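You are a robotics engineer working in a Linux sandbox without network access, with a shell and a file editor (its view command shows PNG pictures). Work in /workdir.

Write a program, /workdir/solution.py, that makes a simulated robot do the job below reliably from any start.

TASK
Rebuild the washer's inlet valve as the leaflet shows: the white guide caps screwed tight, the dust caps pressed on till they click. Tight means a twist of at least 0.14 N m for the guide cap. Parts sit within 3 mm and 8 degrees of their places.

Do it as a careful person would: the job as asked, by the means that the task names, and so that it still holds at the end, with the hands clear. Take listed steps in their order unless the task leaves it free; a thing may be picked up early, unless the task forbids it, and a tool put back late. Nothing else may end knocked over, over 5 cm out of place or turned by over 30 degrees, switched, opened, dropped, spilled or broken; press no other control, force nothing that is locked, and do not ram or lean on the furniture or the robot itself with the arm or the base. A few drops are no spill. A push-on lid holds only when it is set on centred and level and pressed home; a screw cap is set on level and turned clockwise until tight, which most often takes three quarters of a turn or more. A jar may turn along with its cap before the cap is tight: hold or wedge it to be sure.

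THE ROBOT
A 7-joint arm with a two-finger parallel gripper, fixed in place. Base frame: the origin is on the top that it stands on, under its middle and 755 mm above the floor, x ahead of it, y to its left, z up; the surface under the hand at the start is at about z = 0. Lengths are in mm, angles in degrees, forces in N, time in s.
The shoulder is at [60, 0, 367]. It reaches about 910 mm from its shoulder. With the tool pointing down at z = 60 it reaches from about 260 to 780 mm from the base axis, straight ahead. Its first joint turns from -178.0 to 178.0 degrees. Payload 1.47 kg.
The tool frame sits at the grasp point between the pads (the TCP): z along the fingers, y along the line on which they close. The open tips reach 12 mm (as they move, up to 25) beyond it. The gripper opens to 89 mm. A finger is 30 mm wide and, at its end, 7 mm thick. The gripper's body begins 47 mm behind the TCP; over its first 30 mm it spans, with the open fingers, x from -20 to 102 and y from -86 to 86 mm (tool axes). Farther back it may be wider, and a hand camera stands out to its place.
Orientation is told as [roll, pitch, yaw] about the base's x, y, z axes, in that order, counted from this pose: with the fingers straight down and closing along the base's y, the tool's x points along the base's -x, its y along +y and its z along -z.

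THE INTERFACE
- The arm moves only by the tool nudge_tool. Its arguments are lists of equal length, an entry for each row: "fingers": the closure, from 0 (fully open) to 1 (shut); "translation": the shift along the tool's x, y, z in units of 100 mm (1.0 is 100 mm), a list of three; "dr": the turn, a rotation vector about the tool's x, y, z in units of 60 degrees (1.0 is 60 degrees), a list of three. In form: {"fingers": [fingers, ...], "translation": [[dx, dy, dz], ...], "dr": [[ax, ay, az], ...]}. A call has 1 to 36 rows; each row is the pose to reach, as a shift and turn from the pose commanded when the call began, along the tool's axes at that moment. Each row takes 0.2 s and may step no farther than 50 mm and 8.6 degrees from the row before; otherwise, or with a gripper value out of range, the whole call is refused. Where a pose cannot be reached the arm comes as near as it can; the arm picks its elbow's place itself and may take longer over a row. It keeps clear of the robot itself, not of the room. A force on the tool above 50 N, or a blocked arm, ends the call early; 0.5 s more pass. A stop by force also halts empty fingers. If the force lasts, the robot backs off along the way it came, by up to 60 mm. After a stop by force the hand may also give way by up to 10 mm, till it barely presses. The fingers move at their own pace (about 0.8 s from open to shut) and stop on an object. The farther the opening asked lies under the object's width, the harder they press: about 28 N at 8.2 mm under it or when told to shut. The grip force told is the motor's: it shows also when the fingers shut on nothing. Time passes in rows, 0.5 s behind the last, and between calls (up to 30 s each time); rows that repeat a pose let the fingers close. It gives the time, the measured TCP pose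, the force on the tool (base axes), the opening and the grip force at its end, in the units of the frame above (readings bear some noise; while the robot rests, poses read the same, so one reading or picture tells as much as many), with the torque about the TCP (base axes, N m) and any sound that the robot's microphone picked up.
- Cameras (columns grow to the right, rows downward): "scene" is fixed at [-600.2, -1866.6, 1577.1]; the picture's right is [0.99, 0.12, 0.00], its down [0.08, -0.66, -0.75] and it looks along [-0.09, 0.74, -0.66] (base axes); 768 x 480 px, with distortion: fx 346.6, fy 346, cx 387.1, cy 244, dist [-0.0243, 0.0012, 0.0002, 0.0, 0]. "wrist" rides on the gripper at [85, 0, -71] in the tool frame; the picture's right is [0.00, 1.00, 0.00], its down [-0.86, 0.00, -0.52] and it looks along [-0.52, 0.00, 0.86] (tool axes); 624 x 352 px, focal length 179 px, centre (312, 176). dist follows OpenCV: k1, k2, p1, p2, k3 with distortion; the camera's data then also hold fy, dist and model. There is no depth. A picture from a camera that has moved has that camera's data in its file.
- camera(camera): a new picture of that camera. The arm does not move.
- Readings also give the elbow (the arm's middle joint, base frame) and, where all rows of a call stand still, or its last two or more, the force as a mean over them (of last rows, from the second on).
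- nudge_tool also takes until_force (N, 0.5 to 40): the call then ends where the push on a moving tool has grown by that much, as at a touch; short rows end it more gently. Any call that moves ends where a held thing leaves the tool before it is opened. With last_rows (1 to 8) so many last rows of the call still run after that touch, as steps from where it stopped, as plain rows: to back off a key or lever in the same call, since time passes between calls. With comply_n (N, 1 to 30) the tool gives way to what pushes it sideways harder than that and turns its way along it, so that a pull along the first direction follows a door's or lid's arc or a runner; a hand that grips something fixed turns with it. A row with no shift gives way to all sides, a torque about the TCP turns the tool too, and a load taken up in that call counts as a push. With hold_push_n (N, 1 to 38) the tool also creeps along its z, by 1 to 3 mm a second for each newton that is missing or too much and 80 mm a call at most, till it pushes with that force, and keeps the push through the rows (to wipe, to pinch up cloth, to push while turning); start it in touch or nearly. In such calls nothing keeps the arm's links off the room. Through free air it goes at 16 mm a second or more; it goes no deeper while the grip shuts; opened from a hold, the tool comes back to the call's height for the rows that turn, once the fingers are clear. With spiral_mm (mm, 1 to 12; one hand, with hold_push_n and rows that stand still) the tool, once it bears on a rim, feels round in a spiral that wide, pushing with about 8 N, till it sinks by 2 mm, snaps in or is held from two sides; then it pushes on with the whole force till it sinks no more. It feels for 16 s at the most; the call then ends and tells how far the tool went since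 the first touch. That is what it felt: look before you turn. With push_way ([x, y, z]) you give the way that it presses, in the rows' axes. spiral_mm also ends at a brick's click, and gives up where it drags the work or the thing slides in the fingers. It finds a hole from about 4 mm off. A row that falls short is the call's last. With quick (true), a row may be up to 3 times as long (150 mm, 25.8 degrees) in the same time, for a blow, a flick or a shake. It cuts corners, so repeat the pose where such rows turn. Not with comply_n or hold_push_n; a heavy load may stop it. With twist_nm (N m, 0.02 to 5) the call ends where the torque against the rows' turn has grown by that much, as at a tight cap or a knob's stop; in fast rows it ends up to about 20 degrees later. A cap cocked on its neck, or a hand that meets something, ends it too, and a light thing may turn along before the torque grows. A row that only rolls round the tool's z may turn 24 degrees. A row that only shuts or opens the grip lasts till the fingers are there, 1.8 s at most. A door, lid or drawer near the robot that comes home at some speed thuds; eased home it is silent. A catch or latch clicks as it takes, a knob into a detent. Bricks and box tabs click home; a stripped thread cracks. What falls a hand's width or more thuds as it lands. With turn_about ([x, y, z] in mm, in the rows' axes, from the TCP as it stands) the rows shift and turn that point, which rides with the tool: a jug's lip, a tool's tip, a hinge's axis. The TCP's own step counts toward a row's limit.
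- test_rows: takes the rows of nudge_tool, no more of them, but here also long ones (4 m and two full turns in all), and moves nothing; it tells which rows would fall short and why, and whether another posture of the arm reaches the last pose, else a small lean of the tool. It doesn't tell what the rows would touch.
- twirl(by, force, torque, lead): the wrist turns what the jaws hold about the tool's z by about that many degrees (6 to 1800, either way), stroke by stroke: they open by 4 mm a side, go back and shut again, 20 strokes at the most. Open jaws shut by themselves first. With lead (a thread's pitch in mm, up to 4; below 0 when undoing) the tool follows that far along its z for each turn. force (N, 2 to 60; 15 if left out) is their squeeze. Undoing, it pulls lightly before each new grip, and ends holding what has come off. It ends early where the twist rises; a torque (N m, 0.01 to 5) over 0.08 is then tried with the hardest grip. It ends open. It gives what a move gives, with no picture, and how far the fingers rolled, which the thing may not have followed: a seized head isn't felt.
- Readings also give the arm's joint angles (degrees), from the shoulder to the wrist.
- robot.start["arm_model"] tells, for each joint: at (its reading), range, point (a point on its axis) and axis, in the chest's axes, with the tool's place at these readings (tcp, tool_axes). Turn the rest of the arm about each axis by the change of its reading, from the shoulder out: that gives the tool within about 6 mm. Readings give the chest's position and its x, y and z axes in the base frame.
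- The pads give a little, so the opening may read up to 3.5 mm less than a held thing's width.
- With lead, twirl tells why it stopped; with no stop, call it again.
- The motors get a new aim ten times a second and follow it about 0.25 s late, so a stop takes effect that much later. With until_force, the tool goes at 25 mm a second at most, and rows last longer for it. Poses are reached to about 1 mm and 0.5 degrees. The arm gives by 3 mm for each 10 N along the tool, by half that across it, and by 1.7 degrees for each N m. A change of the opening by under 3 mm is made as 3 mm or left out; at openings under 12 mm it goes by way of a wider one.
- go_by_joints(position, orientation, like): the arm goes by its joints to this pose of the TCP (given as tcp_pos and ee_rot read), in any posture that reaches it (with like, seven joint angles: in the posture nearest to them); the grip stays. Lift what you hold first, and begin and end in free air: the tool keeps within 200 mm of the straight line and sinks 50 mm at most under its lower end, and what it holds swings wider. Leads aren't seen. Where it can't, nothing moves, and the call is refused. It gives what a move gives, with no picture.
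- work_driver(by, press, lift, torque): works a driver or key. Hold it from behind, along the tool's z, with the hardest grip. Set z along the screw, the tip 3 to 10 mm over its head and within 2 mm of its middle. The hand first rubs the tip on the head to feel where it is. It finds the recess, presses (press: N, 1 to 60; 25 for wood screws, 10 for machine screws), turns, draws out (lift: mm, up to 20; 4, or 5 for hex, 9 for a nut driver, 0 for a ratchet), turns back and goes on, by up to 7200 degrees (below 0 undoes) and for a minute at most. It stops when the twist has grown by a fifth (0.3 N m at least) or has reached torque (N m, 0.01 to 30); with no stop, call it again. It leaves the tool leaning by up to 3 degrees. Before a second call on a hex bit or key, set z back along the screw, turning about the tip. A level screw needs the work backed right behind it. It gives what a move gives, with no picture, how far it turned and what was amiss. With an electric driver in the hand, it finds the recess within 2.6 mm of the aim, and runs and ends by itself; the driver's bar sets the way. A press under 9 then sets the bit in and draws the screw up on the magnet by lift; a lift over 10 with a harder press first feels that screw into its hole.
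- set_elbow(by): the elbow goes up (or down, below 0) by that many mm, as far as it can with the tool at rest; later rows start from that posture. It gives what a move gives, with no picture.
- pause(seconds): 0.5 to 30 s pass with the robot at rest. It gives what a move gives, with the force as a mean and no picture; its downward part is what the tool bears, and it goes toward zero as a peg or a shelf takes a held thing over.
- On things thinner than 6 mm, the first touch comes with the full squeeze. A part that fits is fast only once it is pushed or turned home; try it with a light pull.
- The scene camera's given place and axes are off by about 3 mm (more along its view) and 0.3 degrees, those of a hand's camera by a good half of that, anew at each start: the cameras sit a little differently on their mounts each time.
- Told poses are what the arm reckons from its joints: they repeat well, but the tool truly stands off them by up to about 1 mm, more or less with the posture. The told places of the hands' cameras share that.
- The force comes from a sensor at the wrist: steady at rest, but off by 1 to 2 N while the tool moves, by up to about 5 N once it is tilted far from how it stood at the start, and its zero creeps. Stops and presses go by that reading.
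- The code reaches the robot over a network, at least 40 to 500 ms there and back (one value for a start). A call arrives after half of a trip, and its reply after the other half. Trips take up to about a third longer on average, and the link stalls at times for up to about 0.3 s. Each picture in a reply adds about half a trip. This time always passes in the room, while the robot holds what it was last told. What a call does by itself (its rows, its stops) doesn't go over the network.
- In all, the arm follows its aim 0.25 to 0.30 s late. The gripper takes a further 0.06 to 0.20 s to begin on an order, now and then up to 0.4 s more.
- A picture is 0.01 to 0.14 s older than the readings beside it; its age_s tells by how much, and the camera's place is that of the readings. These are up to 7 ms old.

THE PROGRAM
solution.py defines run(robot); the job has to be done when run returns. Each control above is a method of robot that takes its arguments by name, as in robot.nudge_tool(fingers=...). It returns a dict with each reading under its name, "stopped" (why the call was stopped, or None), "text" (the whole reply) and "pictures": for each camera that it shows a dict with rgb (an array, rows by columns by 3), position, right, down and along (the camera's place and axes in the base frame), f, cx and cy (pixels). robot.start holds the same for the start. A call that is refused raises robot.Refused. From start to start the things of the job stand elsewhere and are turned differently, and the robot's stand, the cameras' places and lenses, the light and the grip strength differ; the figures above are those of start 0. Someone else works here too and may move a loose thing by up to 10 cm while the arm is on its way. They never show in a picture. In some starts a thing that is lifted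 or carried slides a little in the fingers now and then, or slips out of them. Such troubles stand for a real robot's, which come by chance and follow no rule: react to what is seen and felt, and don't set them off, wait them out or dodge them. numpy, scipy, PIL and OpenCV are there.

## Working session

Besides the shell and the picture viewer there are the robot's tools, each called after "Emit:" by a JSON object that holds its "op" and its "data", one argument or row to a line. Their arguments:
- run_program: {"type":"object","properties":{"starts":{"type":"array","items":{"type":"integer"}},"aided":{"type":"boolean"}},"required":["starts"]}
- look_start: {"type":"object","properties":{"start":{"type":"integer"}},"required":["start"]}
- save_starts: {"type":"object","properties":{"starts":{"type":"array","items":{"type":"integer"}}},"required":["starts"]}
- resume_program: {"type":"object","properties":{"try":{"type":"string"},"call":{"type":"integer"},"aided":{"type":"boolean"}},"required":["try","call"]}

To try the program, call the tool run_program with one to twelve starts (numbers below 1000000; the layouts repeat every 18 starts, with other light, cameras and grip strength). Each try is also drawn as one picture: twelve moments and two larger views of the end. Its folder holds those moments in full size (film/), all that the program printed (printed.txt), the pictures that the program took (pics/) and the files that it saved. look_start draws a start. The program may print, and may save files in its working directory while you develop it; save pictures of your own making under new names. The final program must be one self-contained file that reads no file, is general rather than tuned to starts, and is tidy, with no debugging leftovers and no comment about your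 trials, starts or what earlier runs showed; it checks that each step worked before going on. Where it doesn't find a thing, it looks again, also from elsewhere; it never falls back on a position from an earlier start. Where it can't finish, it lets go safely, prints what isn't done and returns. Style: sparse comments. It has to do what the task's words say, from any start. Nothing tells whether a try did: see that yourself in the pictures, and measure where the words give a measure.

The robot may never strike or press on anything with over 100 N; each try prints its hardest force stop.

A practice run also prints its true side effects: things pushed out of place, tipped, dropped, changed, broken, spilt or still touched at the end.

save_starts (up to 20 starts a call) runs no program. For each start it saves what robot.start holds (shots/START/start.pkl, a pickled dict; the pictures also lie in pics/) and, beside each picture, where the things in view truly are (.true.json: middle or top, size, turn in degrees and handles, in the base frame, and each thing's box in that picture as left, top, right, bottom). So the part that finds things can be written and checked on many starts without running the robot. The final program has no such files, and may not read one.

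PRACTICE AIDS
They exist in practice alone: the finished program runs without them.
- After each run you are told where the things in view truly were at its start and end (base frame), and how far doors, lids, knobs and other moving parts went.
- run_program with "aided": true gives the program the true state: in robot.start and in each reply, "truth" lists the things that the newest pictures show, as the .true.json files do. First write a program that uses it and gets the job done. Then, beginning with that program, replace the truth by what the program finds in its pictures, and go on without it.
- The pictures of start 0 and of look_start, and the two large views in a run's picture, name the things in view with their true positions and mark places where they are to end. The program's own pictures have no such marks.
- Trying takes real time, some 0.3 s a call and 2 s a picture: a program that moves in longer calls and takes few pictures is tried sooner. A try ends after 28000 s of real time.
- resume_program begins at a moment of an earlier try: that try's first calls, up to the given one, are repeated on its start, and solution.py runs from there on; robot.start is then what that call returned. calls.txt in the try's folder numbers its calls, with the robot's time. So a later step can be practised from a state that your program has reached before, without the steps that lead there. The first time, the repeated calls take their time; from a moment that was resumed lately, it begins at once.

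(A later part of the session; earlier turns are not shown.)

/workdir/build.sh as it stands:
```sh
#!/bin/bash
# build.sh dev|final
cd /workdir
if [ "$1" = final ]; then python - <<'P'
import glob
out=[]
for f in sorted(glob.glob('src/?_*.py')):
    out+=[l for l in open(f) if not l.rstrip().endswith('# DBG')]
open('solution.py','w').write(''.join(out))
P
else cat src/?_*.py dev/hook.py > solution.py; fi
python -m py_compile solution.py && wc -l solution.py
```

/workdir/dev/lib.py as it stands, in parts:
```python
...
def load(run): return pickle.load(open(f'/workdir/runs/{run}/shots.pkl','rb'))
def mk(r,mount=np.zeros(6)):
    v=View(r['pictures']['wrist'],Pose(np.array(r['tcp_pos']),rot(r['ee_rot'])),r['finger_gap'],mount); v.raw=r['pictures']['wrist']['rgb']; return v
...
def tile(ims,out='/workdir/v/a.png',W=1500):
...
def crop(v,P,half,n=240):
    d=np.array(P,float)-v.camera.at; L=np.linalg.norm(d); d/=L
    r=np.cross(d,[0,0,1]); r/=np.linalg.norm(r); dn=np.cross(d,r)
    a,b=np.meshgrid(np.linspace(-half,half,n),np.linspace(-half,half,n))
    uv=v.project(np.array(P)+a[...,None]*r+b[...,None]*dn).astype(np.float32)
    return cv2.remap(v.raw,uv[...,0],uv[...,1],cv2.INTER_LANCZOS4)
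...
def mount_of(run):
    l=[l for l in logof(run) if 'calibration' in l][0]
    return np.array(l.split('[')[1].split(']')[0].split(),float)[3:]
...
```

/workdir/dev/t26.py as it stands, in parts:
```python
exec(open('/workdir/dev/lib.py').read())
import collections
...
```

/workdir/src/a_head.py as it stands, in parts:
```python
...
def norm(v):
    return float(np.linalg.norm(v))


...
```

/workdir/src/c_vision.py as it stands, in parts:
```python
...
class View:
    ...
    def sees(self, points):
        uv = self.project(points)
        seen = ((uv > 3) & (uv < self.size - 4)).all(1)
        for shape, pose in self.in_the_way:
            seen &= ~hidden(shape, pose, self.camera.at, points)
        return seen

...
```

```bash
cd /workdir; ./build.sh dev; for s in 29 30; do echo "######## $s"; grep -E "=====|FOUND|near|grasp|SETB|STUCK|ASIDE|>>|ODD" runs/013_start$s/log.txt | sed -E 's/pic t[0-9]+ .*ODD/ODD/' | awk '{k=$0; sub(/^#[0-9]+ +/,"",k); if (k ~ /^ODD/) {if (k!=p) print; p=k} else print}' | cut -c1-190 | head -64; done
```

```text
1291 solution.py
######## 29
#27 ===== red dust cap
#32 grasp -5.00 [0.00 0.00 180.00] 46 [0.00 0.00 43.50] None
#35 near red dust cap 0.70 [227.94 -630.74 5.00] -90.00
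#42 >> out of reach, approached as far as the arm can: row 7 (row 7: the arm is stretched; short by 7.0 mm and 9.0 degrees) [227.70 -630.70 135.60] [206.40 -648.10 134.50]
#44 >> out of reach, approached as far as the arm can: row 1 (row 1: the arm is stretched; short by 4.0 mm and 4.0 degrees) [206.60 -648.30 134.70] [206.70 -647.30 134.20]
#45 >> out of reach, approached as far as the arm can: row 1 (row 1: the arm is stretched; short by 10.0 mm and 0.0 degrees) [206.70 -647.30 134.20] [206.70 -647.30 134.10]
#56    ODD [[red dust cap [222.00 -682.00 21.00] 118.00 90]]
#60 FOUND [224.50 -682.00 20.80] [0.87 0.50 0.00] 1.02
#61 grasp -3.80 [0.00 -15.00 -150.00] 45.60 [-18.84 -0.00 26.57] None
#64 near red dust cap 0.66 [206.61 -692.59 20.80] -60.00
#70    ODD [[red dust cap [223.00 -682.00 43.00] 116.00 90]]
#71 ASIDE [443.00 114.00 0.00] [-0.00 60.00 90.00] [15.00 -60]
#85    ODD [[red dust cap [443.00 122.00 20.00] -37.00 180]]
#85 FOUND [443.75 123.20 18.70] [0.00 0.00 -1.00] 1.02
#86 grasp -1.40 [0.00 -30.00 -90.00] 45.60 [-9.75 0.00 0.64] None
#89 near red dust cap 0.54 [444.39 120.57 37.40] 162.00
#95    ODD [[red dust cap [444.00 123.00 42.00] -37.00 180]]
#96 ASIDE [443.00 114.00 0.00] [-0.00 60.00 90.00] [89.90 -60]
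#107    ODD [[red dust cap [445.00 115.00 16.00] 180.00 90]]
#107 FOUND [446.85 113.96 15.80] [0.00 1.00 0.00] 0.76
#108 grasp -5.00 [0.00 -30.00 -90.00] 45.60 [-16.89 0.00 27.28] None
#111 near red dust cap 0.53 [446.37 97.52 15.80] -0.00
#117    ODD [[red dust cap [446.00 115.00 38.00] -180.00 90]]
#120 ASIDE [443.00 114.00 0.00] [0.00 60.00 135.00] [0.12 -60]
#131    ODD [[red dust cap [442.00 114.00 20.00] 28.00 180]]
#131 FOUND [442.20 115.52 18.70] [0.00 0.00 1.00] 0.97
#132 grasp -5.00 [0.00 0.00 180.00] 46 [0.00 0.00 43.50] None
#135 near red dust cap 0.60 [442.63 114.23 0.00] -90.00
#141    ODD [[red dust cap [442.00 114.00 42.00] 28.00 180]]
#147 ===== guide cap
#152    ODD [[red dust cap [442.00 114.00 20.00] 20.00 180]]
#153 grasp -5.00 [0.00 0.00 180.00] 52 [0.00 0.00 37.02] None
#156 near guide cap 0.58 [351.29 65.67 5.00] -90.00
#165 >> heard: thud [373.90 74.70 134.90] [395.50 103.20 134.60]
#173 FOUND [355.50 82.50 35.00] [0.00 0.00 1.00] 1.11
#174 grasp -5.00 [0.00 0.00 180.00] 52 [0.00 0.00 37.02] None
#177 near guide cap 0.59 [355.84 82.09 5.00] -90.00
#189 ===== yellow coil
#197 near yellow coil 0.76 [345.44 -660.71 5.00] -90.00
#198 grasp -5.00 [0.00 0.00 178.00] 45 [0.00 0.00 34.56] None
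#202 near yellow coil 0.60 [344.47 -660.79 5.00] -92.00
#211 >> heard: thud [355.20 -660.90 134.80] [378.70 -687.80 134.90]
#221    ODD [[yellow solenoid coil [385.00 -666.00 23.00] -89.00 13] [red dust cap [442.00 114.00 20.00] 20.00 180]]
#225 FOUND [379.00 -668.50 18.95] [0.00 0.00 1.00] 0.96
#228 near yellow coil 0.69 [380.91 -665.66 5.00] -90.00
#233 SETBACK it is out of reach
#240 FOUND [380.50 -668.50 18.95] [0.00 0.00 1.00] 1.00
#243 near yellow coil 0.68 [380.88 -665.71 5.00] -90.00
#248 SETBACK it is out of reach
#255 FOUND [380.50 -668.50 18.95] [0.00 0.00 1.00] 0.97
#258 near yellow coil 0.70 [381.07 -665.71 5.00] -90.00
#263 SETBACK it is out of reach
#270 FOUND [379.00 -668.50 18.95] [0.00 0.00 1.00] 0.93
#273 near yellow coil 0.69 [380.65 -665.74 5.00] -90.00
#278 SETBACK it is out of reach
#353 STUCK no yellow coil is in sight
#355 ===== screen
#360 grasp -5.00 [0.00 0.00 90.00] 17 [0.00 0.00 38.46] None
#363 near screen 0.52 [285.90 -629.99 5.00] -90.00
#372 >> heard: thud [281.90 -643.40 135.20] [276.30 -651.40 135.00]
#379 FOUND [342.81 -260.56 17.40] [-0.50 0.87 0.00] 0.76
#380 grasp 1.20 [0.00 0.00 -60.00] 31.80 [-19.50 -0.00 17.96] screen
#380 SETBACK it is out of reach
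#385 FOUND [351.66 -309.22 17.40] [-0.00 -1.00 0.00] 0.73
######## 30
#27 ===== blue dust cap
#32 grasp -5.00 [0.00 0.00 180.00] 46 [0.00 0.00 43.50] None
#35 near blue dust cap 0.04 [233.37 -519.63 5.00] -90.00
#35 SETBACK first it is not where it was seen
#37 ===== guide cap
#43 grasp -5.00 [0.00 0.00 180.00] 52 [0.00 0.00 37.02] None
#46 near guide cap 0.66 [349.14 114.78 5.00] -90.00
#55 >> heard: thud [326.70 91.80 135.10] [355.70 92.90 134.60]
#63    ODD [[guide cap [320.00 100.00 39.00] -124.00 19]]
#97 FOUND [344.31 -300.34 27.70] [0.00 1.00 0.00] 0.63
#98 grasp -4.40 [0.00 -15.00 -90.00] 52.40 [-18.84 0.00 22.03] None
#101 near guide cap 0.07 [350.48 -331.37 27.70] -0.00
#101 SETBACK it is not where it was seen
#107 FOUND [239.29 -252.73 27.70] [-0.71 -0.71 0.00] 0.67
#108 grasp -0.86 [0.00 30.00 45.00] 52.40 [-16.89 -0.00 7.24] None
#111 near guide cap 0.13 [270.91 -241.00 27.70] 123.00
#111 SETBACK it is not where it was seen
#151 FOUND [323.26 -179.07 27.70] [-0.26 0.97 0.00] 0.58
#152 grasp 1.48 [0.00 -15.00 -75.00] 52.40 [-18.84 0.00 22.03] guide cap
#153 grasp 3.16 [0.00 30.00 90.00] 52.40 [16.89 -0.00 26.74] guide cap
#156 near guide cap 0.33 [337.92 -251.73 27.70] -6.00
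#160 SETBACK the fingers did not get hold of it
#200 FOUND [261.11 -152.59 27.70] [-0.00 -1.00 0.00] 0.61
#201 grasp -1.51 [0.00 30.00 90.00] 52.40 [-16.89 0.00 7.24] None
#204 near guide cap 0.09 [267.82 -118.23 27.70] -174.00
#204 SETBACK it is not where it was seen
#244 FOUND [346.84 -161.37 27.70] [-0.00 -1.00 0.00] 0.58
#245 grasp 1.34 [0.00 30.00 -90.00] 52.40 [16.89 -0.00 26.74] guide cap
#246 grasp 5.11 [0.00 -15.00 -75.00] 52.40 [-18.84 -0.00 26.03] guide cap
#249 near guide cap 0.17 [335.32 -198.41 27.70] 27.00
#249 SETBACK it is not where it was seen
#289 FOUND [311.47 -211.48 27.70] [-0.00 -1.00 0.00] 0.57
#289 SETBACK it is out of reach
#328 FOUND [307.47 -228.15 27.70] [-0.71 0.71 0.00] 0.57
#331 grasp 7.11 [0.00 -15.00 135.00] 52.40 [18.84 -0.00 11.94] guide cap
#332 grasp 7.41 [0.00 30.00 180.00] 46.40 [-16.89 0.00 7.24] guide cap
#335 near guide cap 0.31 [302.98 -230.46 27.70] -108.00
#338 SETBACK the fingers met something beside it
#340 ===== yellow coil
#348 near yellow coil 0.81 [344.96 -610.23 5.00] -90.00
#349 grasp -5.00 [0.00 0.00 180.00] 45 [0.00 0.00 34.56] None
#353 near yellow coil 0.65 [344.19 -610.44 5.00] -90.00
#362 >> heard: thud [329.20 -635.00 135.00] [322.60 -651.90 135.20]
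#366 >> out of reach, approached as far as the arm can: row 1 (row 1: the arm is stretched; short by 15.0 mm and 0.0 degrees) [322.70 -651.80 135.20] [322.70 -651.80 135.20]
#377 FOUND [351.00 -631.50 18.95] [0.00 0.00 1.00] 1.12
#380 near yellow coil 0.78 [351.95 -630.76 5.00] -90.00
#381 grasp -4.31 [0.00 0.00 -156.00] 45 [0.00 0.00 34.56] None
#385 near yellow coil 0.63 [351.27 -630.97 5.00] -66.00
#397 ===== screen
#403 grasp -5.00 [0.00 0.00 90.00] 17 [0.00 0.00 38.46] None
#406 near screen 0.55 [284.31 -580.18 5.00] -90.00
#415 >> heard: thud [279.40 -571.60 134.70] [276.80 -571.50 134.60]
#422    ODD [[inlet screen [322.00 -583.00 12.00] -100.00 115] [guide cap [320.00 100.00 39.00] -124.00 19]]
#422 FOUND [298.52 -247.21 17.40] [-1.00 0.00 0.00] 0.73
#422 SETBACK it is out of reach
#427    ODD [[guide cap [320.00 100.00 39.00] -124.00 19]]
#427 FOUND [354.14 -260.20 17.40] [-0.00 -1.00 0.00] 0.80
#427 SETBACK it is out of reach
#432 FOUND [309.92 -183.51 19.15] [0.00 0.00 1.00] 0.75
#433 grasp 8.31 [0.00 0.00 180.00] 17 [0.00 0.00 38.46] guide cap
#433 SETBACK it is out of reach
#438 FOUND [286.30 -249.88 17.40] [-0.87 -0.50 0.00] 0.70
#438 SETBACK it is out of reach
#443 FOUND [259.76 -270.52 17.40] [-0.97 -0.26 0.00] 0.69
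```

Emit:
{"op": "run_program", "data": {
  "starts": [19,20,31,32,33,34,35,36],
  "aided": true
}}

```text
start 19: the program ran to its end; ended at 1139 s after 742 calls; force stops 0; side effects: none; picture: runs/014_start19/film.png
truly, at the start (base frame, mm): inlet valve body middle [239.0, -225.0, 28.0], turned -97.0 degrees; red solenoid coil middle [297.0, -545.0, 19.0], turned -90.0 degrees; yellow solenoid coil middle [297.0, -610.0, 19.0], turned -90.0 degrees; blue solenoid coil middle [297.0, -480.0, 19.0], turned -90.0 degrees; guide cap middle [300.0, 115.0, 35.0], turned -90.0 degrees; guide cap middle [300.0, 45.0, 35.0], turned -90.0 degrees; guide cap middle [300.0, -25.0, 35.0], turned -90.0 degrees; red dust cap middle [178.0, -580.0, 25.0], turned -90.0 degrees; blue dust cap middle [178.0, -510.0, 25.0], turned -90.0 degrees; inlet valve leaflet middle [490.0, -250.0, 133.0], turned -90.0 degrees; sparkling water jug middle [580.0, 120.0, 65.0], turned 0.0 degrees; green parts tray middle [240.0, 45.0, 8.0], turned -90.0 degrees
truly, at the end (base frame, mm): inlet valve body middle [238.0, -224.0, 28.0], turned -97.0 degrees; red solenoid coil middle [227.0, -159.0, 76.0], turned -97.0 degrees; yellow solenoid coil middle [220.0, -223.0, 76.0], turned -99.0 degrees; blue solenoid coil middle [212.0, -286.0, 76.0], turned -98.0 degrees; guide cap middle [210.0, -286.0, 64.0], turned -97.0 degrees; guide cap middle [218.0, -222.0, 64.0], turned -89.0 degrees; guide cap middle [226.0, -159.0, 64.0], turned -96.0 degrees; red dust cap middle [287.0, -194.0, 54.0], turned -97.0 degrees; blue dust cap middle [278.0, -266.0, 54.0], turned -97.0 degrees; inlet valve leaflet middle [490.0, -250.0, 133.0], turned -90.0 degrees;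 green parts tray middle [240.0, 45.0, 8.0], turned -90.0 degrees; green parts tray middle [240.0, -545.0, 6.0], turned -90.0 degrees
The valve is rebuilt.
t 1138.7 calls 742 []

start 20: the program ran to its end; ended at 2740 s after 1415 calls; force stops 0; side effects: none; picture: runs/014_start20/film.png
truly, at the start (base frame, mm): inlet valve body middle [226.0, -192.0, 28.0], turned -92.0 degrees; red solenoid coil middle [297.0, -495.0, 19.0], turned -90.0 degrees; yellow solenoid coil middle [297.0, -560.0, 19.0], turned -90.0 degrees; blue solenoid coil middle [297.0, -430.0, 19.0], turned -90.0 degrees; guide cap middle [300.0, 165.0, 35.0], turned -90.0 degrees; guide cap middle [300.0, 95.0, 35.0], turned -90.0 degrees; guide cap middle [300.0, 25.0, 35.0], turned -90.0 degrees; red dust cap middle [178.0, -530.0, 25.0], turned -90.0 degrees; blue dust cap middle [178.0, -460.0, 25.0], turned -90.0 degrees; inlet valve leaflet middle [490.0, -200.0, 133.0], turned -90.0 degrees; sparkling water jug middle [580.0, 170.0, 65.0], turned 0.0 degrees; green parts tray middle [240.0, 95.0, 8.0], turned -90.0 degrees
truly, at the end (base frame, mm): inlet valve body middle [222.0, -189.0, 28.0], turned -102.0 degrees; red solenoid coil middle [216.0, -123.0, 76.0], turned -102.0 degrees; yellow solenoid coil middle [204.0, -186.0, 76.0], turned -101.0 degrees; blue solenoid coil middle [191.0, -248.0, 76.0], turned -101.0 degrees; inlet screen middle [258.0, -233.0, 57.0], turned 79.0 degrees; inlet screen middle [273.0, -163.0, 57.0], turned 80.0 degrees; guide cap middle [189.0, -248.0, 64.0], turned -102.0 degrees; guide cap middle [202.0, -185.0, 64.0], turned -117.0 degrees; guide cap middle [215.0, -123.0, 64.0], turned -101.0 degrees;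 red dust cap middle [392.0, 214.0, 20.0], turned -75.0 degrees; blue dust cap middle [178.0, -460.0, 25.0], turned -90.0 degrees; inlet valve leaflet middle [490.0, -200.0, 133.0], turned -90.0 degrees; green parts tray middle [240.0, -495.0, 6.0], turned -90.0 degrees; green parts tray middle [240.0, 95.0, 8.0], turned -90.0 degrees
Trying the diaphragm again: it is not where it was seen.
Trying the screen again: it slipped out of the fingers.
Trying the red dust cap again: it slipped out of the fingers.
Trying the red dust cap again: it had to be stood up.
Trying the red dust cap again: it had to be stood up.
Trying the red dust cap again: it had to be stood up.
Trying the red dust cap again: it had to be stood up.
Trying the red dust cap again: it had to be stood up.
Trying the red dust cap again: it would not go in.
Trying the red dust cap again: it would not go in.
Trying the red dust cap again: it had to be stood up.
Trying the red dust cap again: it had to be stood up.
Trying the red dust cap again: it had to be stood up.
Trying the red dust cap again: it had to be stood up.
Trying the red dust cap again: it had to be stood up.
Trying the red dust cap again: it had to be stood up.
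Trying the red dust cap again: it had to be stood up.
Trying the red dust cap again: it had to be stood up.
Stopped: the red dust cap could not be fitted. Not done: red dust cap, blue dust cap
t 2740.3 calls 1415 ['#40 SETBACK it is not where it was seen', '#729 SETBACK it slipped out of the fingers', '#775 SETBACK it slipped out of the fingers', '#833 ASIDE [391.00 214.00 0.00] [0.00 -35.00 -90.00] [25.10 35]', '#839 SETBACK it had to be stood up', '#866 ASIDE [391.00 214.00 0.00] [-0.00 60.00 90.00] [90.20 -60]']

start 31: the program ran to its end; ended at 1117 s after 731 calls; force stops 0; side effects: none; picture: runs/014_start31/film.png
truly, at the start (base frame, mm): inlet valve body middle [244.0, -298.0, 28.0], turned -88.0 degrees; red solenoid coil middle [297.0, -595.0, 19.0], turned -90.0 degrees; yellow solenoid coil middle [297.0, -660.0, 19.0], turned -90.0 degrees; blue solenoid coil middle [297.0, -530.0, 19.0], turned -90.0 degrees; guide cap middle [300.0, 65.0, 35.0], turned -90.0 degrees; guide cap middle [300.0, -5.0, 35.0], turned -90.0 degrees; guide cap middle [300.0, -75.0, 35.0], turned -90.0 degrees; red dust cap middle [178.0, -630.0, 25.0], turned -90.0 degrees; blue dust cap middle [178.0, -560.0, 25.0], turned -90.0 degrees; inlet valve leaflet middle [490.0, -300.0, 133.0], turned -90.0 degrees; sparkling water jug middle [580.0, 70.0, 65.0], turned 0.0 degrees; green parts tray middle [240.0, -5.0, 8.0], turned -90.0 degrees
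truly, at the end (base frame, mm): inlet valve body middle [243.0, -298.0, 28.0], turned -88.0 degrees; red solenoid coil middle [223.0, -235.0, 76.0], turned -88.0 degrees; yellow solenoid coil middle [226.0, -298.0, 76.0], turned -87.0 degrees; blue solenoid coil middle [227.0, -362.0, 76.0], turned -88.0 degrees; guide cap middle [226.0, -362.0, 64.0], turned -88.0 degrees; guide cap middle [223.0, -298.0, 64.0], turned -83.0 degrees; guide cap middle [221.0, -235.0, 64.0], turned -88.0 degrees; red dust cap middle [287.0, -260.0, 54.0], turned -88.0 degrees; blue dust cap middle [290.0, -332.0, 54.0], turned -88.0 degrees; inlet valve leaflet middle [490.0, -300.0, 133.0], turned -90.0 degrees; green parts tray middle [240.0, -5.0, 8.0], turned -90.0 degrees; green parts tray middle [240.0, -595.0, 6.0], turned -90.0 degrees
The valve is rebuilt.
t 1116.6 calls 731 ['#532 ALIGN']

start 32: the program ran to its end; ended at 1440 s after 788 calls; force stops 0; side effects: none; picture: runs/014_start32/film.png
truly, at the start (base frame, mm): inlet valve body middle [293.0, -286.0, 28.0], turned -91.0 degrees; valve diaphragm middle [230.0, 60.0, 13.0], turned -90.0 degrees; steel plunger middle [290.0, 60.0, 20.0], turned -90.0 degrees; red solenoid coil middle [347.0, -595.0, 19.0], turned -90.0 degrees; valve diaphragm middle [230.0, -5.0, 13.0], turned -90.0 degrees; steel plunger middle [290.0, -5.0, 20.0], turned -90.0 degrees; yellow solenoid coil middle [347.0, -660.0, 19.0], turned -90.0 degrees; valve diaphragm middle [230.0, -70.0, 13.0], turned -90.0 degrees; steel plunger middle [290.0, -70.0, 20.0], turned -90.0 degrees; blue solenoid coil middle [347.0, -530.0, 19.0], turned -90.0 degrees; inlet screen middle [285.0, -560.0, 16.0], turned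 -90.0 degrees; inlet screen middle [285.0, -630.0, 16.0], turned -90.0 degrees; guide cap middle [350.0, 65.0, 35.0], turned -90.0 degrees; guide cap middle [350.0, -5.0, 35.0], turned -90.0 degrees; guide cap middle [350.0, -75.0, 35.0], turned -90.0 degrees; red dust cap middle [228.0, -630.0, 25.0], turned -90.0 degrees
truly, at the end (base frame, mm): inlet valve body middle [293.0, -285.0, 28.0], turned -91.0 degrees; red solenoid coil middle [276.0, -221.0, 76.0], turned -91.0 degrees; yellow solenoid coil middle [275.0, -285.0, 76.0], turned -91.0 degrees; blue solenoid coil middle [274.0, -349.0, 76.0], turned -91.0 degrees; guide cap middle [272.0, -349.0, 64.0], turned -91.0 degrees; guide cap middle [273.0, -285.0, 64.0], turned -91.0 degrees; guide cap middle [274.0, -221.0, 64.0], turned -91.0 degrees; red dust cap middle [338.0, -250.0, 54.0], turned -91.0 degrees; blue dust cap middle [337.0, -322.0, 54.0], turned -91.0 degrees; inlet valve leaflet middle [540.0, -300.0, 133.0], turned -90.0 degrees; green parts tray middle [290.0, -5.0, 8.0], turned -90.0 degrees; green parts tray middle [290.0, -595.0, 6.0], turned -90.0 degrees
Trying the blue coil again: it is not where it was seen.
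Trying the blue coil again: it is not where it was seen.
Trying the blue coil again: it is not where it was seen.
Trying the blue coil again: it is not where it was seen.
Trying the blue coil again: it is not where it was seen.
Trying the blue coil again: it is not where it was seen.
Trying the blue coil again: it is not where it was seen.
Trying the blue coil again: it is not where it was seen.
Trying the blue coil again: it is not where it was seen.
Trying the blue coil again: it is not where it was seen.
Trying the blue coil again: it is not where it was seen.
Trying the blue coil again: it is not where it was seen.
The valve is rebuilt.
t 1439.7 calls 788 ['#543 SETBACK it is not where it was seen', '#551 SETBACK it is not where it was seen', '#559 SETBACK it is not where it was seen', '#567 SETBACK it is not where it was seen', '#575 SETBACK it is not where it was seen', '#583 SETBACK it is not where it was seen']

start 33: the program ran to its end; ended at 1122 s after 743 calls; force stops 0; side effects: none; picture: runs/014_start33/film.png
truly, at the start (base frame, mm): inlet valve body middle [288.0, -285.0, 28.0], turned -95.0 degrees; valve diaphragm middle [230.0, 60.0, 13.0], turned -90.0 degrees; steel plunger middle [290.0, 60.0, 20.0], turned -90.0 degrees; red solenoid coil middle [347.0, -595.0, 19.0], turned -90.0 degrees; valve diaphragm middle [230.0, -5.0, 13.0], turned -90.0 degrees; steel plunger middle [290.0, -5.0, 20.0], turned -90.0 degrees; yellow solenoid coil middle [347.0, -660.0, 19.0], turned -90.0 degrees; valve diaphragm middle [230.0, -70.0, 13.0], turned -90.0 degrees; steel plunger middle [290.0, -70.0, 20.0], turned -90.0 degrees; blue solenoid coil middle [347.0, -530.0, 19.0], turned -90.0 degrees; inlet screen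 middle [285.0, -560.0, 16.0], turned -90.0 degrees; inlet screen middle [285.0, -630.0, 16.0], turned -90.0 degrees; guide cap middle [350.0, 65.0, 35.0], turned -90.0 degrees; guide cap middle [350.0, -5.0, 35.0], turned -90.0 degrees; guide cap middle [350.0, -75.0, 35.0], turned -90.0 degrees; red dust cap middle [228.0, -630.0, 25.0], turned -90.0 degrees
truly, at the end (base frame, mm): inlet valve body middle [288.0, -285.0, 28.0], turned -95.0 degrees; red solenoid coil middle [276.0, -220.0, 76.0], turned -96.0 degrees; yellow solenoid coil middle [270.0, -283.0, 76.0], turned -95.0 degrees; blue solenoid coil middle [264.0, -347.0, 76.0], turned -95.0 degrees; guide cap middle [262.0, -347.0, 64.0], turned -111.0 degrees; guide cap middle [268.0, -283.0, 64.0], turned -95.0 degrees; guide cap middle [274.0, -219.0, 64.0], turned -96.0 degrees; red dust cap middle [336.0, -253.0, 54.0], turned -95.0 degrees; blue dust cap middle [329.0, -325.0, 54.0], turned -95.0 degrees; inlet valve leaflet middle [540.0, -300.0, 133.0], turned -90.0 degrees; green parts tray middle [290.0, -5.0, 8.0], turned -90.0 degrees; green parts tray middle [290.0, -595.0, 6.0], turned -90.0 degrees
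Trying the blue dust cap again: it slipped out of the fingers.
The valve is rebuilt.
t 1122.1 calls 743 ['#711 SETBACK it slipped out of the fingers']

start 34: the program ran to its end; ended at 1413 s after 746 calls; force stops 0; side effects: none; picture: runs/014_start34/film.png
truly, at the start (base frame, mm): inlet valve body middle [270.0, -300.0, 28.0], turned -90.0 degrees; valve diaphragm middle [230.0, 60.0, 13.0], turned -90.0 degrees; steel plunger middle [290.0, 60.0, 20.0], turned -90.0 degrees; red solenoid coil middle [347.0, -595.0, 19.0], turned -90.0 degrees; valve diaphragm middle [230.0, -5.0, 13.0], turned -90.0 degrees; steel plunger middle [290.0, -5.0, 20.0], turned -90.0 degrees; yellow solenoid coil middle [347.0, -660.0, 19.0], turned -90.0 degrees; valve diaphragm middle [230.0, -70.0, 13.0], turned -90.0 degrees; steel plunger middle [290.0, -70.0, 20.0], turned -90.0 degrees; blue solenoid coil middle [347.0, -530.0, 19.0], turned -90.0 degrees; inlet screen middle [285.0, -560.0, 16.0], turned -90.0 degrees; inlet screen middle [285.0, -630.0, 16.0], turned -90.0 degrees; guide cap middle [350.0, 65.0, 35.0], turned -90.0 degrees; guide cap middle [350.0, -5.0, 35.0], turned -90.0 degrees; guide cap middle [350.0, -75.0, 35.0], turned -90.0 degrees; red dust cap middle [228.0, -630.0, 25.0], turned -90.0 degrees
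truly, at the end (base frame, mm): inlet valve body middle [270.0, -301.0, 28.0], turned -90.0 degrees; red solenoid coil middle [252.0, -237.0, 76.0], turned -90.0 degrees; yellow solenoid coil middle [252.0, -301.0, 76.0], turned -90.0 degrees; blue solenoid coil middle [252.0, -365.0, 76.0], turned -90.0 degrees; guide cap middle [251.0, -365.0, 64.0], turned -90.0 degrees; guide cap middle [250.0, -301.0, 64.0], turned -90.0 degrees; guide cap middle [250.0, -237.0, 64.0], turned -89.0 degrees; red dust cap middle [315.0, -264.0, 54.0], turned -90.0 degrees; blue dust cap middle [315.0, -336.0, 54.0], turned -90.0 degrees; inlet valve leaflet middle [540.0, -300.0, 133.0], turned -90.0 degrees; green parts tray middle [290.0, -7.0, 8.0], turned -90.0 degrees; green parts tray middle [290.0, -595.0, 6.0], turned -90.0 degrees
The valve is rebuilt.
t 1412.3 calls 746 []

start 35: the program ran to its end; ended at 1712 s after 555 calls; force stops 0; side effects: none; picture: runs/014_start35/film.png
truly, at the start (base frame, mm): inlet valve body middle [270.0, -300.0, 28.0], turned -90.0 degrees; steel plunger middle [290.0, 60.0, 20.0], turned -90.0 degrees; red solenoid coil middle [347.0, -595.0, 19.0], turned -90.0 degrees; steel plunger middle [290.0, -5.0, 20.0], turned -90.0 degrees; yellow solenoid coil middle [347.0, -660.0, 19.0], turned -90.0 degrees; steel plunger middle [290.0, -70.0, 20.0], turned -90.0 degrees; blue solenoid coil middle [347.0, -530.0, 19.0], turned -90.0 degrees; inlet screen middle [285.0, -560.0, 16.0], turned -90.0 degrees; inlet screen middle [285.0, -630.0, 16.0], turned -90.0 degrees; guide cap middle [350.0, 65.0, 35.0], turned -90.0 degrees; guide cap middle [350.0, -5.0, 35.0], turned -90.0 degrees; guide cap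 middle [350.0, -75.0, 35.0], turned -90.0 degrees; inlet valve leaflet middle [540.0, -300.0, 133.0], turned -90.0 degrees; green parts tray middle [290.0, -5.0, 8.0], turned -90.0 degrees; sparkling water jug middle [630.0, 70.0, 65.0], turned 0.0 degrees; green parts tray middle [290.0, -595.0, 6.0], turned -90.0 degrees
truly, at the end (base frame, mm): inlet valve body middle [270.0, -300.0, 28.0], turned -90.0 degrees; valve diaphragm middle [250.0, -364.0, 48.0], turned -88.0 degrees; steel plunger middle [290.0, 60.0, 20.0], turned -90.0 degrees; red solenoid coil middle [350.0, -593.0, 19.0], turned -92.0 degrees; valve diaphragm middle [311.0, -144.0, 9.0], turned -113.0 degrees; steel plunger middle [290.0, -5.0, 20.0], turned -90.0 degrees; yellow solenoid coil middle [347.0, -660.0, 19.0], turned -90.0 degrees; valve diaphragm middle [250.0, -300.0, 48.0], turned -90.0 degrees; steel plunger middle [290.0, -70.0, 20.0], turned -90.0 degrees; blue solenoid coil middle [347.0, -530.0, 19.0], turned -90.0 degrees; inlet screen middle [285.0, -560.0, 16.0], turned -90.0 degrees; inlet screen middle [285.0, -630.0, 16.0], turned -90.0 degrees; guide cap middle [350.0, 65.0, 35.0], turned -90.0 degrees; guide cap middle [350.0, -5.0, 35.0], turned -90.0 degrees; guide cap middle [350.0, -75.0, 35.0], turned -90.0 degrees; red dust cap middle [228.0, -630.0, 25.0], turned -90.0 degrees
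Trying the diaphragm again: it slipped out of the fingers.
Trying the diaphragm again: the fingers met something beside it.
Trying the diaphragm again: the fingers met something beside it.
Trying the diaphragm again: the fingers met something beside it.
Trying the diaphragm again: it is not where it was seen.
Trying the diaphragm again: it is out of reach.
Trying the diaphragm again: it is out of reach.
Trying the diaphragm again: the fingers met something beside it.
Trying the diaphragm again: it is not where it was seen.
Trying the diaphragm again: the fingers met something beside it.
Trying the diaphragm again: it is out of reach.
Trying the diaphragm again: it is out of reach.
Trying the diaphragm again: it is not where it was seen.
Trying the diaphragm again: the fingers met something beside it.
Trying the diaphragm again: it is not where it was seen.
Trying the diaphragm again: the fingers met something beside it.
Trying the diaphragm again: it is out of reach.
Stopped: the diaphragm could not be fitted. Not done: diaphragm, plunger, plunger, plunger, guide cap, guide cap, guide cap, red coil, yellow coil, blue coil, screen, screen, red dust cap, blue dust cap
t 1712.2 calls 555 ['#71 SETBACK it slipped out of the fingers', '#130 SETBACK the fingers met something beside it', '#147 SETBACK the fingers met something beside it', '#165 SETBACK the fingers met something beside it', '#212 SETBACK it is not where it was seen', '#228 SETBACK it is out of reach']

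start 36: the program ran to its end; ended at 1186 s after 722 calls; force stops 0; side effects: none; picture: runs/014_start36/film.png
truly, at the start (base frame, mm): inlet valve body middle [237.0, -236.0, 28.0], turned -96.0 degrees; valve diaphragm middle [180.0, 110.0, 13.0], turned -90.0 degrees; steel plunger middle [240.0, 110.0, 20.0], turned -90.0 degrees; red solenoid coil middle [297.0, -545.0, 19.0], turned -90.0 degrees; valve diaphragm middle [180.0, 45.0, 13.0], turned -90.0 degrees; steel plunger middle [240.0, 45.0, 20.0], turned -90.0 degrees; yellow solenoid coil middle [297.0, -610.0, 19.0], turned -90.0 degrees; valve diaphragm middle [180.0, -20.0, 13.0], turned -90.0 degrees; steel plunger middle [240.0, -20.0, 20.0], turned -90.0 degrees; blue solenoid coil middle [297.0, -480.0, 19.0], turned -90.0 degrees; inlet screen middle [235.0, -510.0, 16.0], turned -90.0 degrees; inlet screen middle [235.0, -580.0, 16.0], turned -90.0 degrees; guide cap middle [300.0, 115.0, 35.0], turned -90.0 degrees; guide cap middle [300.0, 45.0, 35.0], turned -90.0 degrees; guide cap middle [300.0, -25.0, 35.0], turned -90.0 degrees; red dust cap middle [178.0, -580.0, 25.0], turned -90.0 degrees
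truly, at the end (base frame, mm): inlet valve body middle [236.0, -234.0, 28.0], turned -96.0 degrees; red solenoid coil middle [225.0, -168.0, 76.0], turned -97.0 degrees; yellow solenoid coil middle [218.0, -231.0, 76.0], turned -97.0 degrees; blue solenoid coil middle [211.0, -295.0, 76.0], turned -95.0 degrees; guide cap middle [209.0, -295.0, 64.0], turned -111.0 degrees; guide cap middle [216.0, -232.0, 64.0], turned -96.0 degrees; guide cap middle [224.0, -168.0, 64.0], turned -111.0 degrees; red dust cap middle [285.0, -203.0, 54.0], turned -96.0 degrees; blue dust cap middle [277.0, -275.0, 54.0], turned -96.0 degrees; inlet valve leaflet middle [490.0, -250.0, 133.0], turned -90.0 degrees; green parts tray middle [240.0, 45.0, 8.0], turned -90.0 degrees; green parts tray middle [240.0, -545.0, 6.0], turned -90.0 degrees
The valve is rebuilt.
t 1186.2 calls 722 []
```

```bash
cd /workdir; f(){ grep -E "=====|FOUND|near|grasp|SETB|STUCK|ASIDE|>>|ODD|$3" runs/$1/log.txt | sed -E 's/pic t[0-9]+ .*ODD/ODD/' | awk -v a=$2 '{n=substr($1,2)+0; k=$0; sub(/^#[0-9]+ +/,"",k); if(n<a) next; if (k ~ /^ODD/) {if (k!=p) print; p=k} else print}' | cut -c1-200; }; declare -f f > dev/f.sh; f 014_start20 715 "valve \[" | head -90; echo; f 014_start32 530 stock | head -24
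```

```text
#719 valve [221.02 -189.13] -101.22 0.52
#727 valve [221.13 -188.86] -101.39 0.55
#729 SETBACK it slipped out of the fingers
#734 valve [221.12 -188.84] -101.41 0.56
#734 ===== screen [36 45]
#740 grasp -5.00 [0.00 0.00 90.00] 17 [0.00 0.00 38.46] None
#743 near screen 0.56 [234.76 -459.40 5.00] -90.00
#752 valve [220.84 -188.94] -101.30 0.56
#760 valve [221.32 -188.95] -101.50 0.56
#760 ===== red dust cap [-36 45]
#766 grasp -5.00 [0.00 0.00 180.00] 46 [0.00 0.00 43.50] None
#769 near red dust cap 0.71 [177.80 -529.54 5.00] -90.00
#775 >> stopped in row 4: the held thing left the tool; the commanded pose is now the measured one [177.90 -528.90 70.60] [177.70 -529.10 138.60]
#775 SETBACK it slipped out of the fingers
#780    ODD [[red dust cap [185.00 -566.00 21.00] -174.00 90]]
#780 valve [220.83 -188.88] -101.36 0.53
#823 grasp -4.00 [-0.00 30.00 90.00] 45.60 [16.89 -0.00 27.28] None
#826 near red dust cap 0.54 [186.22 -584.81 20.80] 6.00
#833 ASIDE [391.00 214.00 0.00] [0.00 -35.00 -90.00] [25.10 35]
#839 SETBACK it had to be stood up
#845    ODD [[red dust cap [391.00 228.00 20.00] -49.00 180]]
#845 valve [220.80 -188.74] -101.38 0.55
#857 grasp -1.40 [0.00 -30.00 90.00] 45.60 [-9.75 0.00 0.64] None
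#860 near red dust cap 0.64 [390.61 229.07 37.40] -162.00
#866 ASIDE [391.00 214.00 0.00] [-0.00 60.00 90.00] [90.20 -60]
#872 SETBACK it had to be stood up
#878    ODD [[red dust cap [389.00 216.00 16.00] 0.00 90]]
#878 valve [220.89 -188.82] -101.47 0.55
#890 grasp -5.00 [0.00 -30.00 -90.00] 45.60 [-16.89 0.00 27.28] None
#893 near red dust cap 0.60 [388.65 198.46 15.80] -0.00
#899 ASIDE [391.00 214.00 0.00] [-0.00 60.00 90.00] [0.11 -60]
#906 SETBACK it had to be stood up
#912    ODD [[red dust cap [391.00 214.00 20.00] 103.00 180]]
#912 valve [220.87 -188.79] -101.34 0.54
#926 grasp -1.40 [0.00 -30.00 90.00] 45.60 [-9.75 0.00 0.64] None
#929 near red dust cap 0.60 [390.62 214.80 37.40] 180.00
#935 ASIDE [391.00 214.00 0.00] [-0.00 60.00 90.00] [90.10 -60]
#941 SETBACK it had to be stood up
#947    ODD [[red dust cap [388.00 214.00 16.00] -180.00 90]]
#947 valve [220.98 -188.87] -101.46 0.54
#959 grasp -5.00 [0.00 -30.00 -90.00] 45.60 [-16.89 0.00 27.28] None
#962 near red dust cap 0.59 [387.45 196.88 15.80] -0.00
#968 ASIDE [391.00 214.00 0.00] [-0.00 60.00 90.00] [0.12 -60]
#975 SETBACK it had to be stood up
#981    ODD [[red dust cap [391.00 214.00 20.00] -79.00 180]]
#981 valve [220.97 -188.72] -101.37 0.53
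#995 grasp -5.00 [0.00 0.00 180.00] 46 [0.00 0.00 43.50] None
#998 near red dust cap 0.55 [389.43 214.19 0.00] -90.00
#1007    ODD [[red dust cap [274.00 -163.00 110.00] -90.00 180]]
#1007 valve [220.59 -188.88] -101.24 0.52
#1060 SETBACK it would not go in
#1065    ODD [[red dust cap [273.00 -163.00 110.00] -89.00 180]]
#1065 valve [220.57 -188.75] -101.00 0.53
#1118 SETBACK it would not go in
#1129    ODD [[red dust cap [391.00 215.00 20.00] -77.00 180]]
#1129 valve [221.01 -188.96] -101.60 0.56
#1152 grasp -1.40 [0.00 -30.00 90.00] 45.60 [-9.75 0.00 0.64] None
#1155 near red dust cap 0.61 [390.80 215.91 37.40] -162.00
#1161 ASIDE [391.00 214.00 0.00] [-0.00 60.00 90.00] [90.20 -60]
#1167 SETBACK it had to be stood up
#1173    ODD [[red dust cap [398.00 215.00 16.00] 0.00 90]]
#1173 valve [220.83 -188.80] -101.43 0.54
#1185 grasp -5.00 [0.00 -30.00 -90.00] 45.60 [-16.89 0.00 27.28] None
#1188 near red dust cap 0.56 [396.98 198.19 15.80] -0.00
#1194 ASIDE [391.00 214.00 0.00] [-0.00 60.00 90.00] [0.01 -60]
#1201 SETBACK it had to be stood up
#1207    ODD [[red dust cap [391.00 214.00 20.00] 103.00 180]]
#1207 valve [220.98 -188.76] -101.37 0.53
#1221 grasp -1.40 [0.00 -30.00 90.00] 45.60 [-9.75 0.00 0.64] None
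#1224 near red dust cap 0.59 [390.97 215.39 37.40] -162.00
#1230 ASIDE [391.00 214.00 0.00] [-0.00 60.00 90.00] [89.90 -60]
#1236 SETBACK it had to be stood up
#1242    ODD [[red dust cap [398.00 214.00 15.00] 180.00 90]]
#1242 valve [221.08 -188.82] -101.43 0.56
#1254 grasp -5.00 [0.00 -30.00 -90.00] 45.60 [-16.89 0.00 27.28] None
#1257 near red dust cap 0.58 [397.01 197.50 15.80] -0.00
#1263 ASIDE [391.00 214.00 0.00] [-0.00 60.00 90.00] [0.08 -60]
#1270 SETBACK it had to be stood up
#1276    ODD [[red dust cap [391.00 214.00 20.00] -76.00 180]]
#1276 valve [221.14 -188.93] -101.52 0.54
#1290 grasp -1.40 [0.00 -30.00 90.00] 45.60 [-9.75 0.00 0.64] None
#1293 near red dust cap 0.62 [390.35 215.38 37.40] -174.00
#1299 ASIDE [391.00 214.00 0.00] [-0.00 60.00 90.00] [90.10 -60]
#1305 SETBACK it had to be stood up
#1311    ODD [[red dust cap [391.00 216.00 16.00] 0.00 90]]
#1311 valve [221.28 -188.78] -101.39 0.55
#1323 grasp -5.00 [0.00 -30.00 -90.00] 45.60 [-16.89 0.00 27.28] None
#1326 near red dust cap 0.59 [390.45 197.92 15.80] -0.00
#1332 ASIDE [391.00 214.00 0.00] [-0.00 60.00 90.00] [0.18 -60]
#1339 SETBACK it had to be stood up

#543 near blue coil 0.25 [271.80 -349.62 61.75] -90.70
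#543 SETBACK it is not where it was seen
#551 near blue coil 0.24 [272.01 -349.75 61.50] -90.77
#551 SETBACK it is not where it was seen
#559 near blue coil 0.24 [271.94 -349.60 62.00] -90.66
#559 SETBACK it is not where it was seen
#567 near blue coil 0.24 [271.94 -349.58 61.75] -90.72
#567 SETBACK it is not where it was seen
#575 near blue coil 0.24 [272.00 -349.66 62.00] -90.60
#575 SETBACK it is not where it was seen
#583 near blue coil 0.24 [271.95 -349.74 62.00] -90.72
#583 SETBACK it is not where it was seen
#591 near blue coil 0.25 [271.95 -348.97 62.00] -90.68
#591 SETBACK it is not where it was seen
#599 near blue coil 0.25 [272.01 -349.23 62.25] -90.63
#599 SETBACK it is not where it was seen
#607 near blue coil 0.24 [272.16 -348.85 62.00] -90.58
#607 SETBACK it is not where it was seen
#615 near blue coil 0.24 [271.92 -349.51 62.00] -90.75
#615 SETBACK it is not where it was seen
#623 near blue coil 0.24 [271.93 -348.37 61.75] -90.62
#623 SETBACK it is not where it was seen
#631 near blue coil 0.25 [271.71 -348.81 62.50] -90.63
#631 SETBACK it is not where it was seen
```

```bash
cd /workdir; grep -E "valve \[|=====|screwed" runs/014_start20/log.txt | cut -c1-80 | awk '{printf "%s | ", $0} END {print ""}' | cut -c1-3000; . dev/f.sh; f 014_start35 60 "stock|between" | head -50
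```

```text
#9 valve [226.41 -192.48] -92.18 0.66 | #31 ===== diaphragm [64 -20] | #49 valve [226.16 -191.69] -92.18 0.68 | #73 valve [225.93 -191.71] -92.21 0.69 | #81 valve [225.95 -191.54] -92.23 0.67 | #81 ===== diaphragm [0 -20] | #106 valve [225.84 -191.67] -92.18 0.71 | #114 valve [225.79 -191.93] -92.21 0.66 | #114 ===== diaphragm [-64 -20] | #137 valve [226.11 -191.58] -92.18 0.66 | #161 valve [226.10 -191.78] -92.10 0.65 | #179 valve [226.08 -191.90] -92.13 0.65 | #179 ===== plunger [64 -20] | #205 valve [225.88 -191.73] -92.12 0.68 | #213 valve [225.81 -191.60] -92.17 0.63 | #213 ===== plunger [0 -20] | #237 valve [225.84 -191.87] -92.09 0.63 | #245 valve [225.94 -191.71] -92.18 0.59 | #257 valve [225.80 -191.81] -92.16 0.59 | #257 ===== plunger [-64 -20] | #282 valve [225.62 -191.65] -92.06 0.61 | #290 valve [225.88 -191.67] -92.22 0.56 | #302 valve [226.22 -191.72] -92.19 0.56 | #302 ===== guide cap [64 -20] | #325 valve [225.85 -191.85] -92.11 0.60 | #333 valve [225.87 -191.81] -92.07 0.41 | #388 screwed 1089.60 | #394 valve [225.69 -192.10] -92.05 0.42 | #394 ===== guide cap [0 -20] | #421 valve [226.05 -191.61] -92.18 0.62 | #429 valve [223.88 -190.26] -93.31 0.46 | #498 screwed 1096.50 | #504 valve [215.92 -186.50] -96.52 0.22 | #513 valve [221.63 -189.48] -101.74 0.50 | #514 ===== guide cap [-64 -20] | #534 valve [221.69 -189.11] -101.75 0.63 | #543 valve [221.69 -189.01] -101.84 0.46 | #594 screwed 1080.90 | #600 valve [221.29 -188.82] -101.66 0.46 | #600 ===== red coil [-64 -20] | #624 valve [221.21 -188.94] -101.49 0.62 | #632 valve [220.95 -188.97] -101.53 0.57 | #635 ===== yellow coil [0 -20] | #657 valve [220.89 -188.93] -101.42 0.59 | #665 valve [221.02 -189.12] -101.46 0.56 | #668 ===== blue coil [64 -20] | #690 valve [220.98 -188.76] -101.54 0.60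 | #698 valve [220.94 -188.79] -101.51 0.53 | #701 ===== screen [-36 45] | #719 valve [221.02 -189.13] -101.22 0.52 | #727 valve [221.13 -188.86] -101.39 0.55 | #734 valve [221.12 -188.84] -101.41 0.56 | #734 ===== screen [36 45] | #752 valve [220.84 -188.94] -101.30 0.56 | #760 valve [221.32 -188.95] -101.50 0.56 | #760 ===== red dust cap [-36 45] | #780 valve [220.83 -188.88] -101.36 0.53 | #845 valve [220.80 -188.74] -101.38 0.55 | #878 valve [220.89 -188.82] -101.47 0.55 | #912 valve [220.87 -188.79] -101.34 0.54 | #947 valve [220.98 -188.87] -101.46 0.54 | #981 valve [220.97 -188.72] -101.37 0.53 | #1007 valve [220.59 -188.88] -101.24 0.52 | #1065 valve [220.57 -188.75] -101.00 0.53 | #1129 valve [221.01 -188.96] -101.60 0.56 | #1173 valve [220.83 -188.80] -101.43 0.54 | #1207 valve [220.98 -188.76] -101.37 0.53 | #1242 valve [221.08 -188.82] -101.43 0.56 | #1276 valve [221.14 -188.93] -101.52 0.54 | #1311 valve [221.28 -188.78] -101.39 0.55 | #1345 valve [221.04 -188.69] -101.29 0.52 | #1380 valve [220.97 -188.94] -101.49 0.54 | 
#60 stock guide cap 350 66 35 1.16; guide cap 350 -5 35 1.05; diaphragm 230 -5 13 1.01; guide cap 350 -76 35 0.95; diaphragm 230 -71 13 0.89; plunger 292 -5 20 0.99; plunger 290 60 20 0.92; plunger 29
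#61 grasp -5.00 [0.00 -11.12 180.00] 28 [1.83 -0.00 34.25] None
#64 near diaphragm 0.73 [230.25 -5.00 5.00] -90.00
#67 between 0.65 [-0.34 -0.01 0.00]
#71 >> stopped in row 10: the held thing left the tool; the commanded pose is now the measured one [289.60 -6.30 113.00] [257.40 -276.00 112.40]
#71 SETBACK it slipped out of the fingers
#76    ODD [[valve diaphragm [311.00 -144.00 9.00] -113.00 105]]
#81 stock guide cap 350 66 35 1.17; guide cap 350 -5 35 1.05; guide cap 350 -76 35 0.97; diaphragm 230 -71 13 0.92; plunger 292 -5 20 0.95; plunger 292 60 20 0.76; plunger 292 -70 20 0.75;
#82 grasp -5.00 [0.00 -9.14 180.00] 28 [1.51 0.00 34.31] None
#85 near diaphragm 0.73 [230.21 -70.24 5.00] -90.00
#88 between 0.58 [-0.01 0.27 0.00]
#102 ===== diaphragm [-64 -20]
#107 stock guide cap 350 66 35 1.13; guide cap 350 -6 35 1.05; guide cap 350 -76 35 0.96; plunger 292 -5 20 0.93; plunger 292 58 20 0.77; plunger 290 -71 20 0.75;
#111 stock red coil 346 -595 19 1.19; blue coil 346 -530 19 1.15; yellow coil 346 -660 19 1.05; red dust cap 229 -630 24 1.05; blue dust cap 229 -560 24 0.95; screen 286 -630 16 0.93; screen 286 -560 
#115 stock guide cap 352 65 35 1.01; guide cap 352 -4 35 0.94; plunger 292 -4 20 0.89; plunger 364 84 20 0.53; plunger 292 58 20 0.77;
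#119 stock plunger 291 -4 20 0.93; plunger 288 58 20 0.65;
#122 stock diaphragm 311 -144 9 0.89 LIES; diaphragm 267 -233 16 0.63 LIES; screen 258 -218 19 0.59; screen 266 -252 19 0.54;
#124 grasp 1.44 [0.00 0.00 150.00] 28 [19.00 -0.00 17.56] None
#127 near diaphragm 0.58 [317.42 -147.67 10.40] 54.00
#130 SETBACK the fingers met something beside it
#140 stock diaphragm 313 -144 9 0.93 LIES; diaphragm 267 -230 16 0.59 LIES; diaphragm 335 -265 17 0.50 LIES; screen 257 -218 19 0.50;
#141 grasp 1.81 [0.00 0.00 150.00] 28 [19.00 -0.00 17.56] None
#144 near diaphragm 0.60 [317.78 -147.92 10.40] 54.00
#147 SETBACK the fingers met something beside it
#157 stock diaphragm 311 -144 9 0.89 LIES; diaphragm 267 -230 16 0.59 LIES; diaphragm 335 -271 17 0.50 LIES; diaphragm 270 -280 16 0.50 LIES;
#159 grasp 1.81 [0.00 0.00 150.00] 28 [19.00 -0.00 16.05] None
#162 near diaphragm 0.58 [317.53 -147.84 10.40] 54.00
#165 SETBACK the fingers met something beside it
#175 stock diaphragm 313 -144 9 0.91 LIES; diaphragm 267 -233 16 0.62 LIES; diaphragm 269 -265 16 0.52; diaphragm 334 -262 17 0.51 LIES; screen 258 -218 19 0.56;
#178 stock diaphragm 258 -194 9 0.61 LIES; diaphragm 312 -194 9 0.61 LIES; plunger 290 -68 20 0.87; diaphragm 258 -224 16 0.51 LIES; plunger 291 -6 20 0.69;
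#181 stock diaphragm 223 -392 17 0.65 LIES; diaphragm 264 -349 17 0.52 LIES; screen 308 -401 11 0.53; screen 242 -401 11 0.51;
#185 stock guide cap 350 66 35 1.16; guide cap 350 -5 35 1.07; guide cap 350 -76 35 0.98; plunger 292 -5 20 0.99; plunger 292 60 20 0.95; plunger 290 -70 20 0.90; plunger 364 84 20 0.53;
#189 stock red coil 346 -595 19 1.25; blue coil 346 -530 19 1.16; yellow coil 346 -660 19 1.12; red dust cap 229 -630 24 1.02; blue dust cap 229 -560 24 0.92; screen 284 -630 16 0.95; screen 286 -560 
#193 stock guide cap 352 65 35 1.02; guide cap 352 -6 35 0.97; plunger 292 -6 20 0.92; plunger 364 84 20 0.59; plunger 362 16 20 0.51; plunger 292 60 20 0.95;
#197 stock plunger 291 -4 20 0.98; plunger 294 64 20 0.59;
#201 stock red coil 346 -594 19 1.27; yellow coil 346 -660 19 1.13; screen 286 -630 16 0.82;
#205 stock red dust cap 228 -630 24 1.06; diaphragm 285 -629 13 0.50;
#208 stock blue dust cap 230 -560 24 1.03; screen 286 -560 16 1.32; diaphragm 210 -388 17 0.56 LIES; screen 229 -376 19 0.57; screen 275 -373 19 0.57;
#209 grasp -1.53 [0.00 0.00 -90.00] 34 [-19.00 0.00 16.05] None
#212 near diaphragm 0.06 [246.62 -211.86 10.40] 18.00
#212 SETBACK it is not where it was seen
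#222 stock diaphragm 313 -144 9 0.94 LIES; diaphragm 267 -230 16 0.58 LIES; diaphragm 269 -280 16 0.53 LIES; diaphragm 223 -209 17 0.52 LIES; screen 334 -265 19 0.59; screen 264 -252 19 0.52;
#225 stock diaphragm 293 -194 9 0.61 LIES; diaphragm 252 -192 9 0.61 LIES; diaphragm 310 -194 9 0.60 LIES; plunger 291 -6 20 0.90; diaphragm 275 -194 9 0.59 LIES; plunger 291 -71 20 0.77; diaphragm 26
#228 stock diaphragm 223 -392 17 0.67 LIES; screen 267 -349 19 0.73; screen 229 -376 19 0.57;
#228 SETBACK it is out of reach
#237 stock diaphragm 311 -144 9 0.94 LIES; diaphragm 267 -233 16 0.58 LIES; diaphragm 334 -267 17 0.52 LIES; screen 258 -218 19 0.64;
#240 stock diaphragm 258 -192 9 0.67 LIES; diaphragm 312 -192 9 0.65 LIES; diaphragm 258 -224 16 0.52 LIES; plunger 290 -68 20 0.77; plunger 291 -6 20 0.77;
#243 stock diaphragm 223 -392 17 0.70 LIES; diaphragm 272 -354 16 0.51 LIES; screen 229 -376 19 0.57;
#243 SETBACK it is out of reach
#252 stock diaphragm 313 -144 9 0.93 LIES; diaphragm 267 -231 16 0.61 LIES; diaphragm 269 -280 16 0.53 LIES; screen 335 -264 19 0.64; screen 258 -218 19 0.61; screen 266 -251 19 0.53;
```

```bash
cd /workdir; cat > dev/t27.py <<'E'
exec(open('/workdir/dev/lib.py').read())
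ims=[]
run='014_start20'; S=dict(load(run)); m=mount_of(run)
for n in sorted(S):
    if not (765<n<1000): continue
    r=S[n]; T=[t for t in r['truth'] if 'red dust' in t['name']]
    if not T: continue
    t=T[0]; v=mk(r,m); d=norm(np.array(t['centre'])-v.camera.at)
    if d<215 and v.sees(np.array([t['centre']],float))[0]:
        im=crop(v,t['centre'],32,180); cv2.putText(im,f"{n} {t['tilt']} {t['yaw']:.0f} d{d:.0f}",(2,12),0,0.45,(255,255,255),1); ims.append(im)
print(len(ims)); print(t)
tile(ims[:32],W=1480)
E
python dev/t27.py
```

```text
19
{'name': 'red dust cap', 'centre': [391.0, 214.0, 20.0], 'size': [32.0, 32.0, 39.0], 'yaw': -79.0, 'tilt': 180, 'foot_top_z': [0.0, 39.0]}
```

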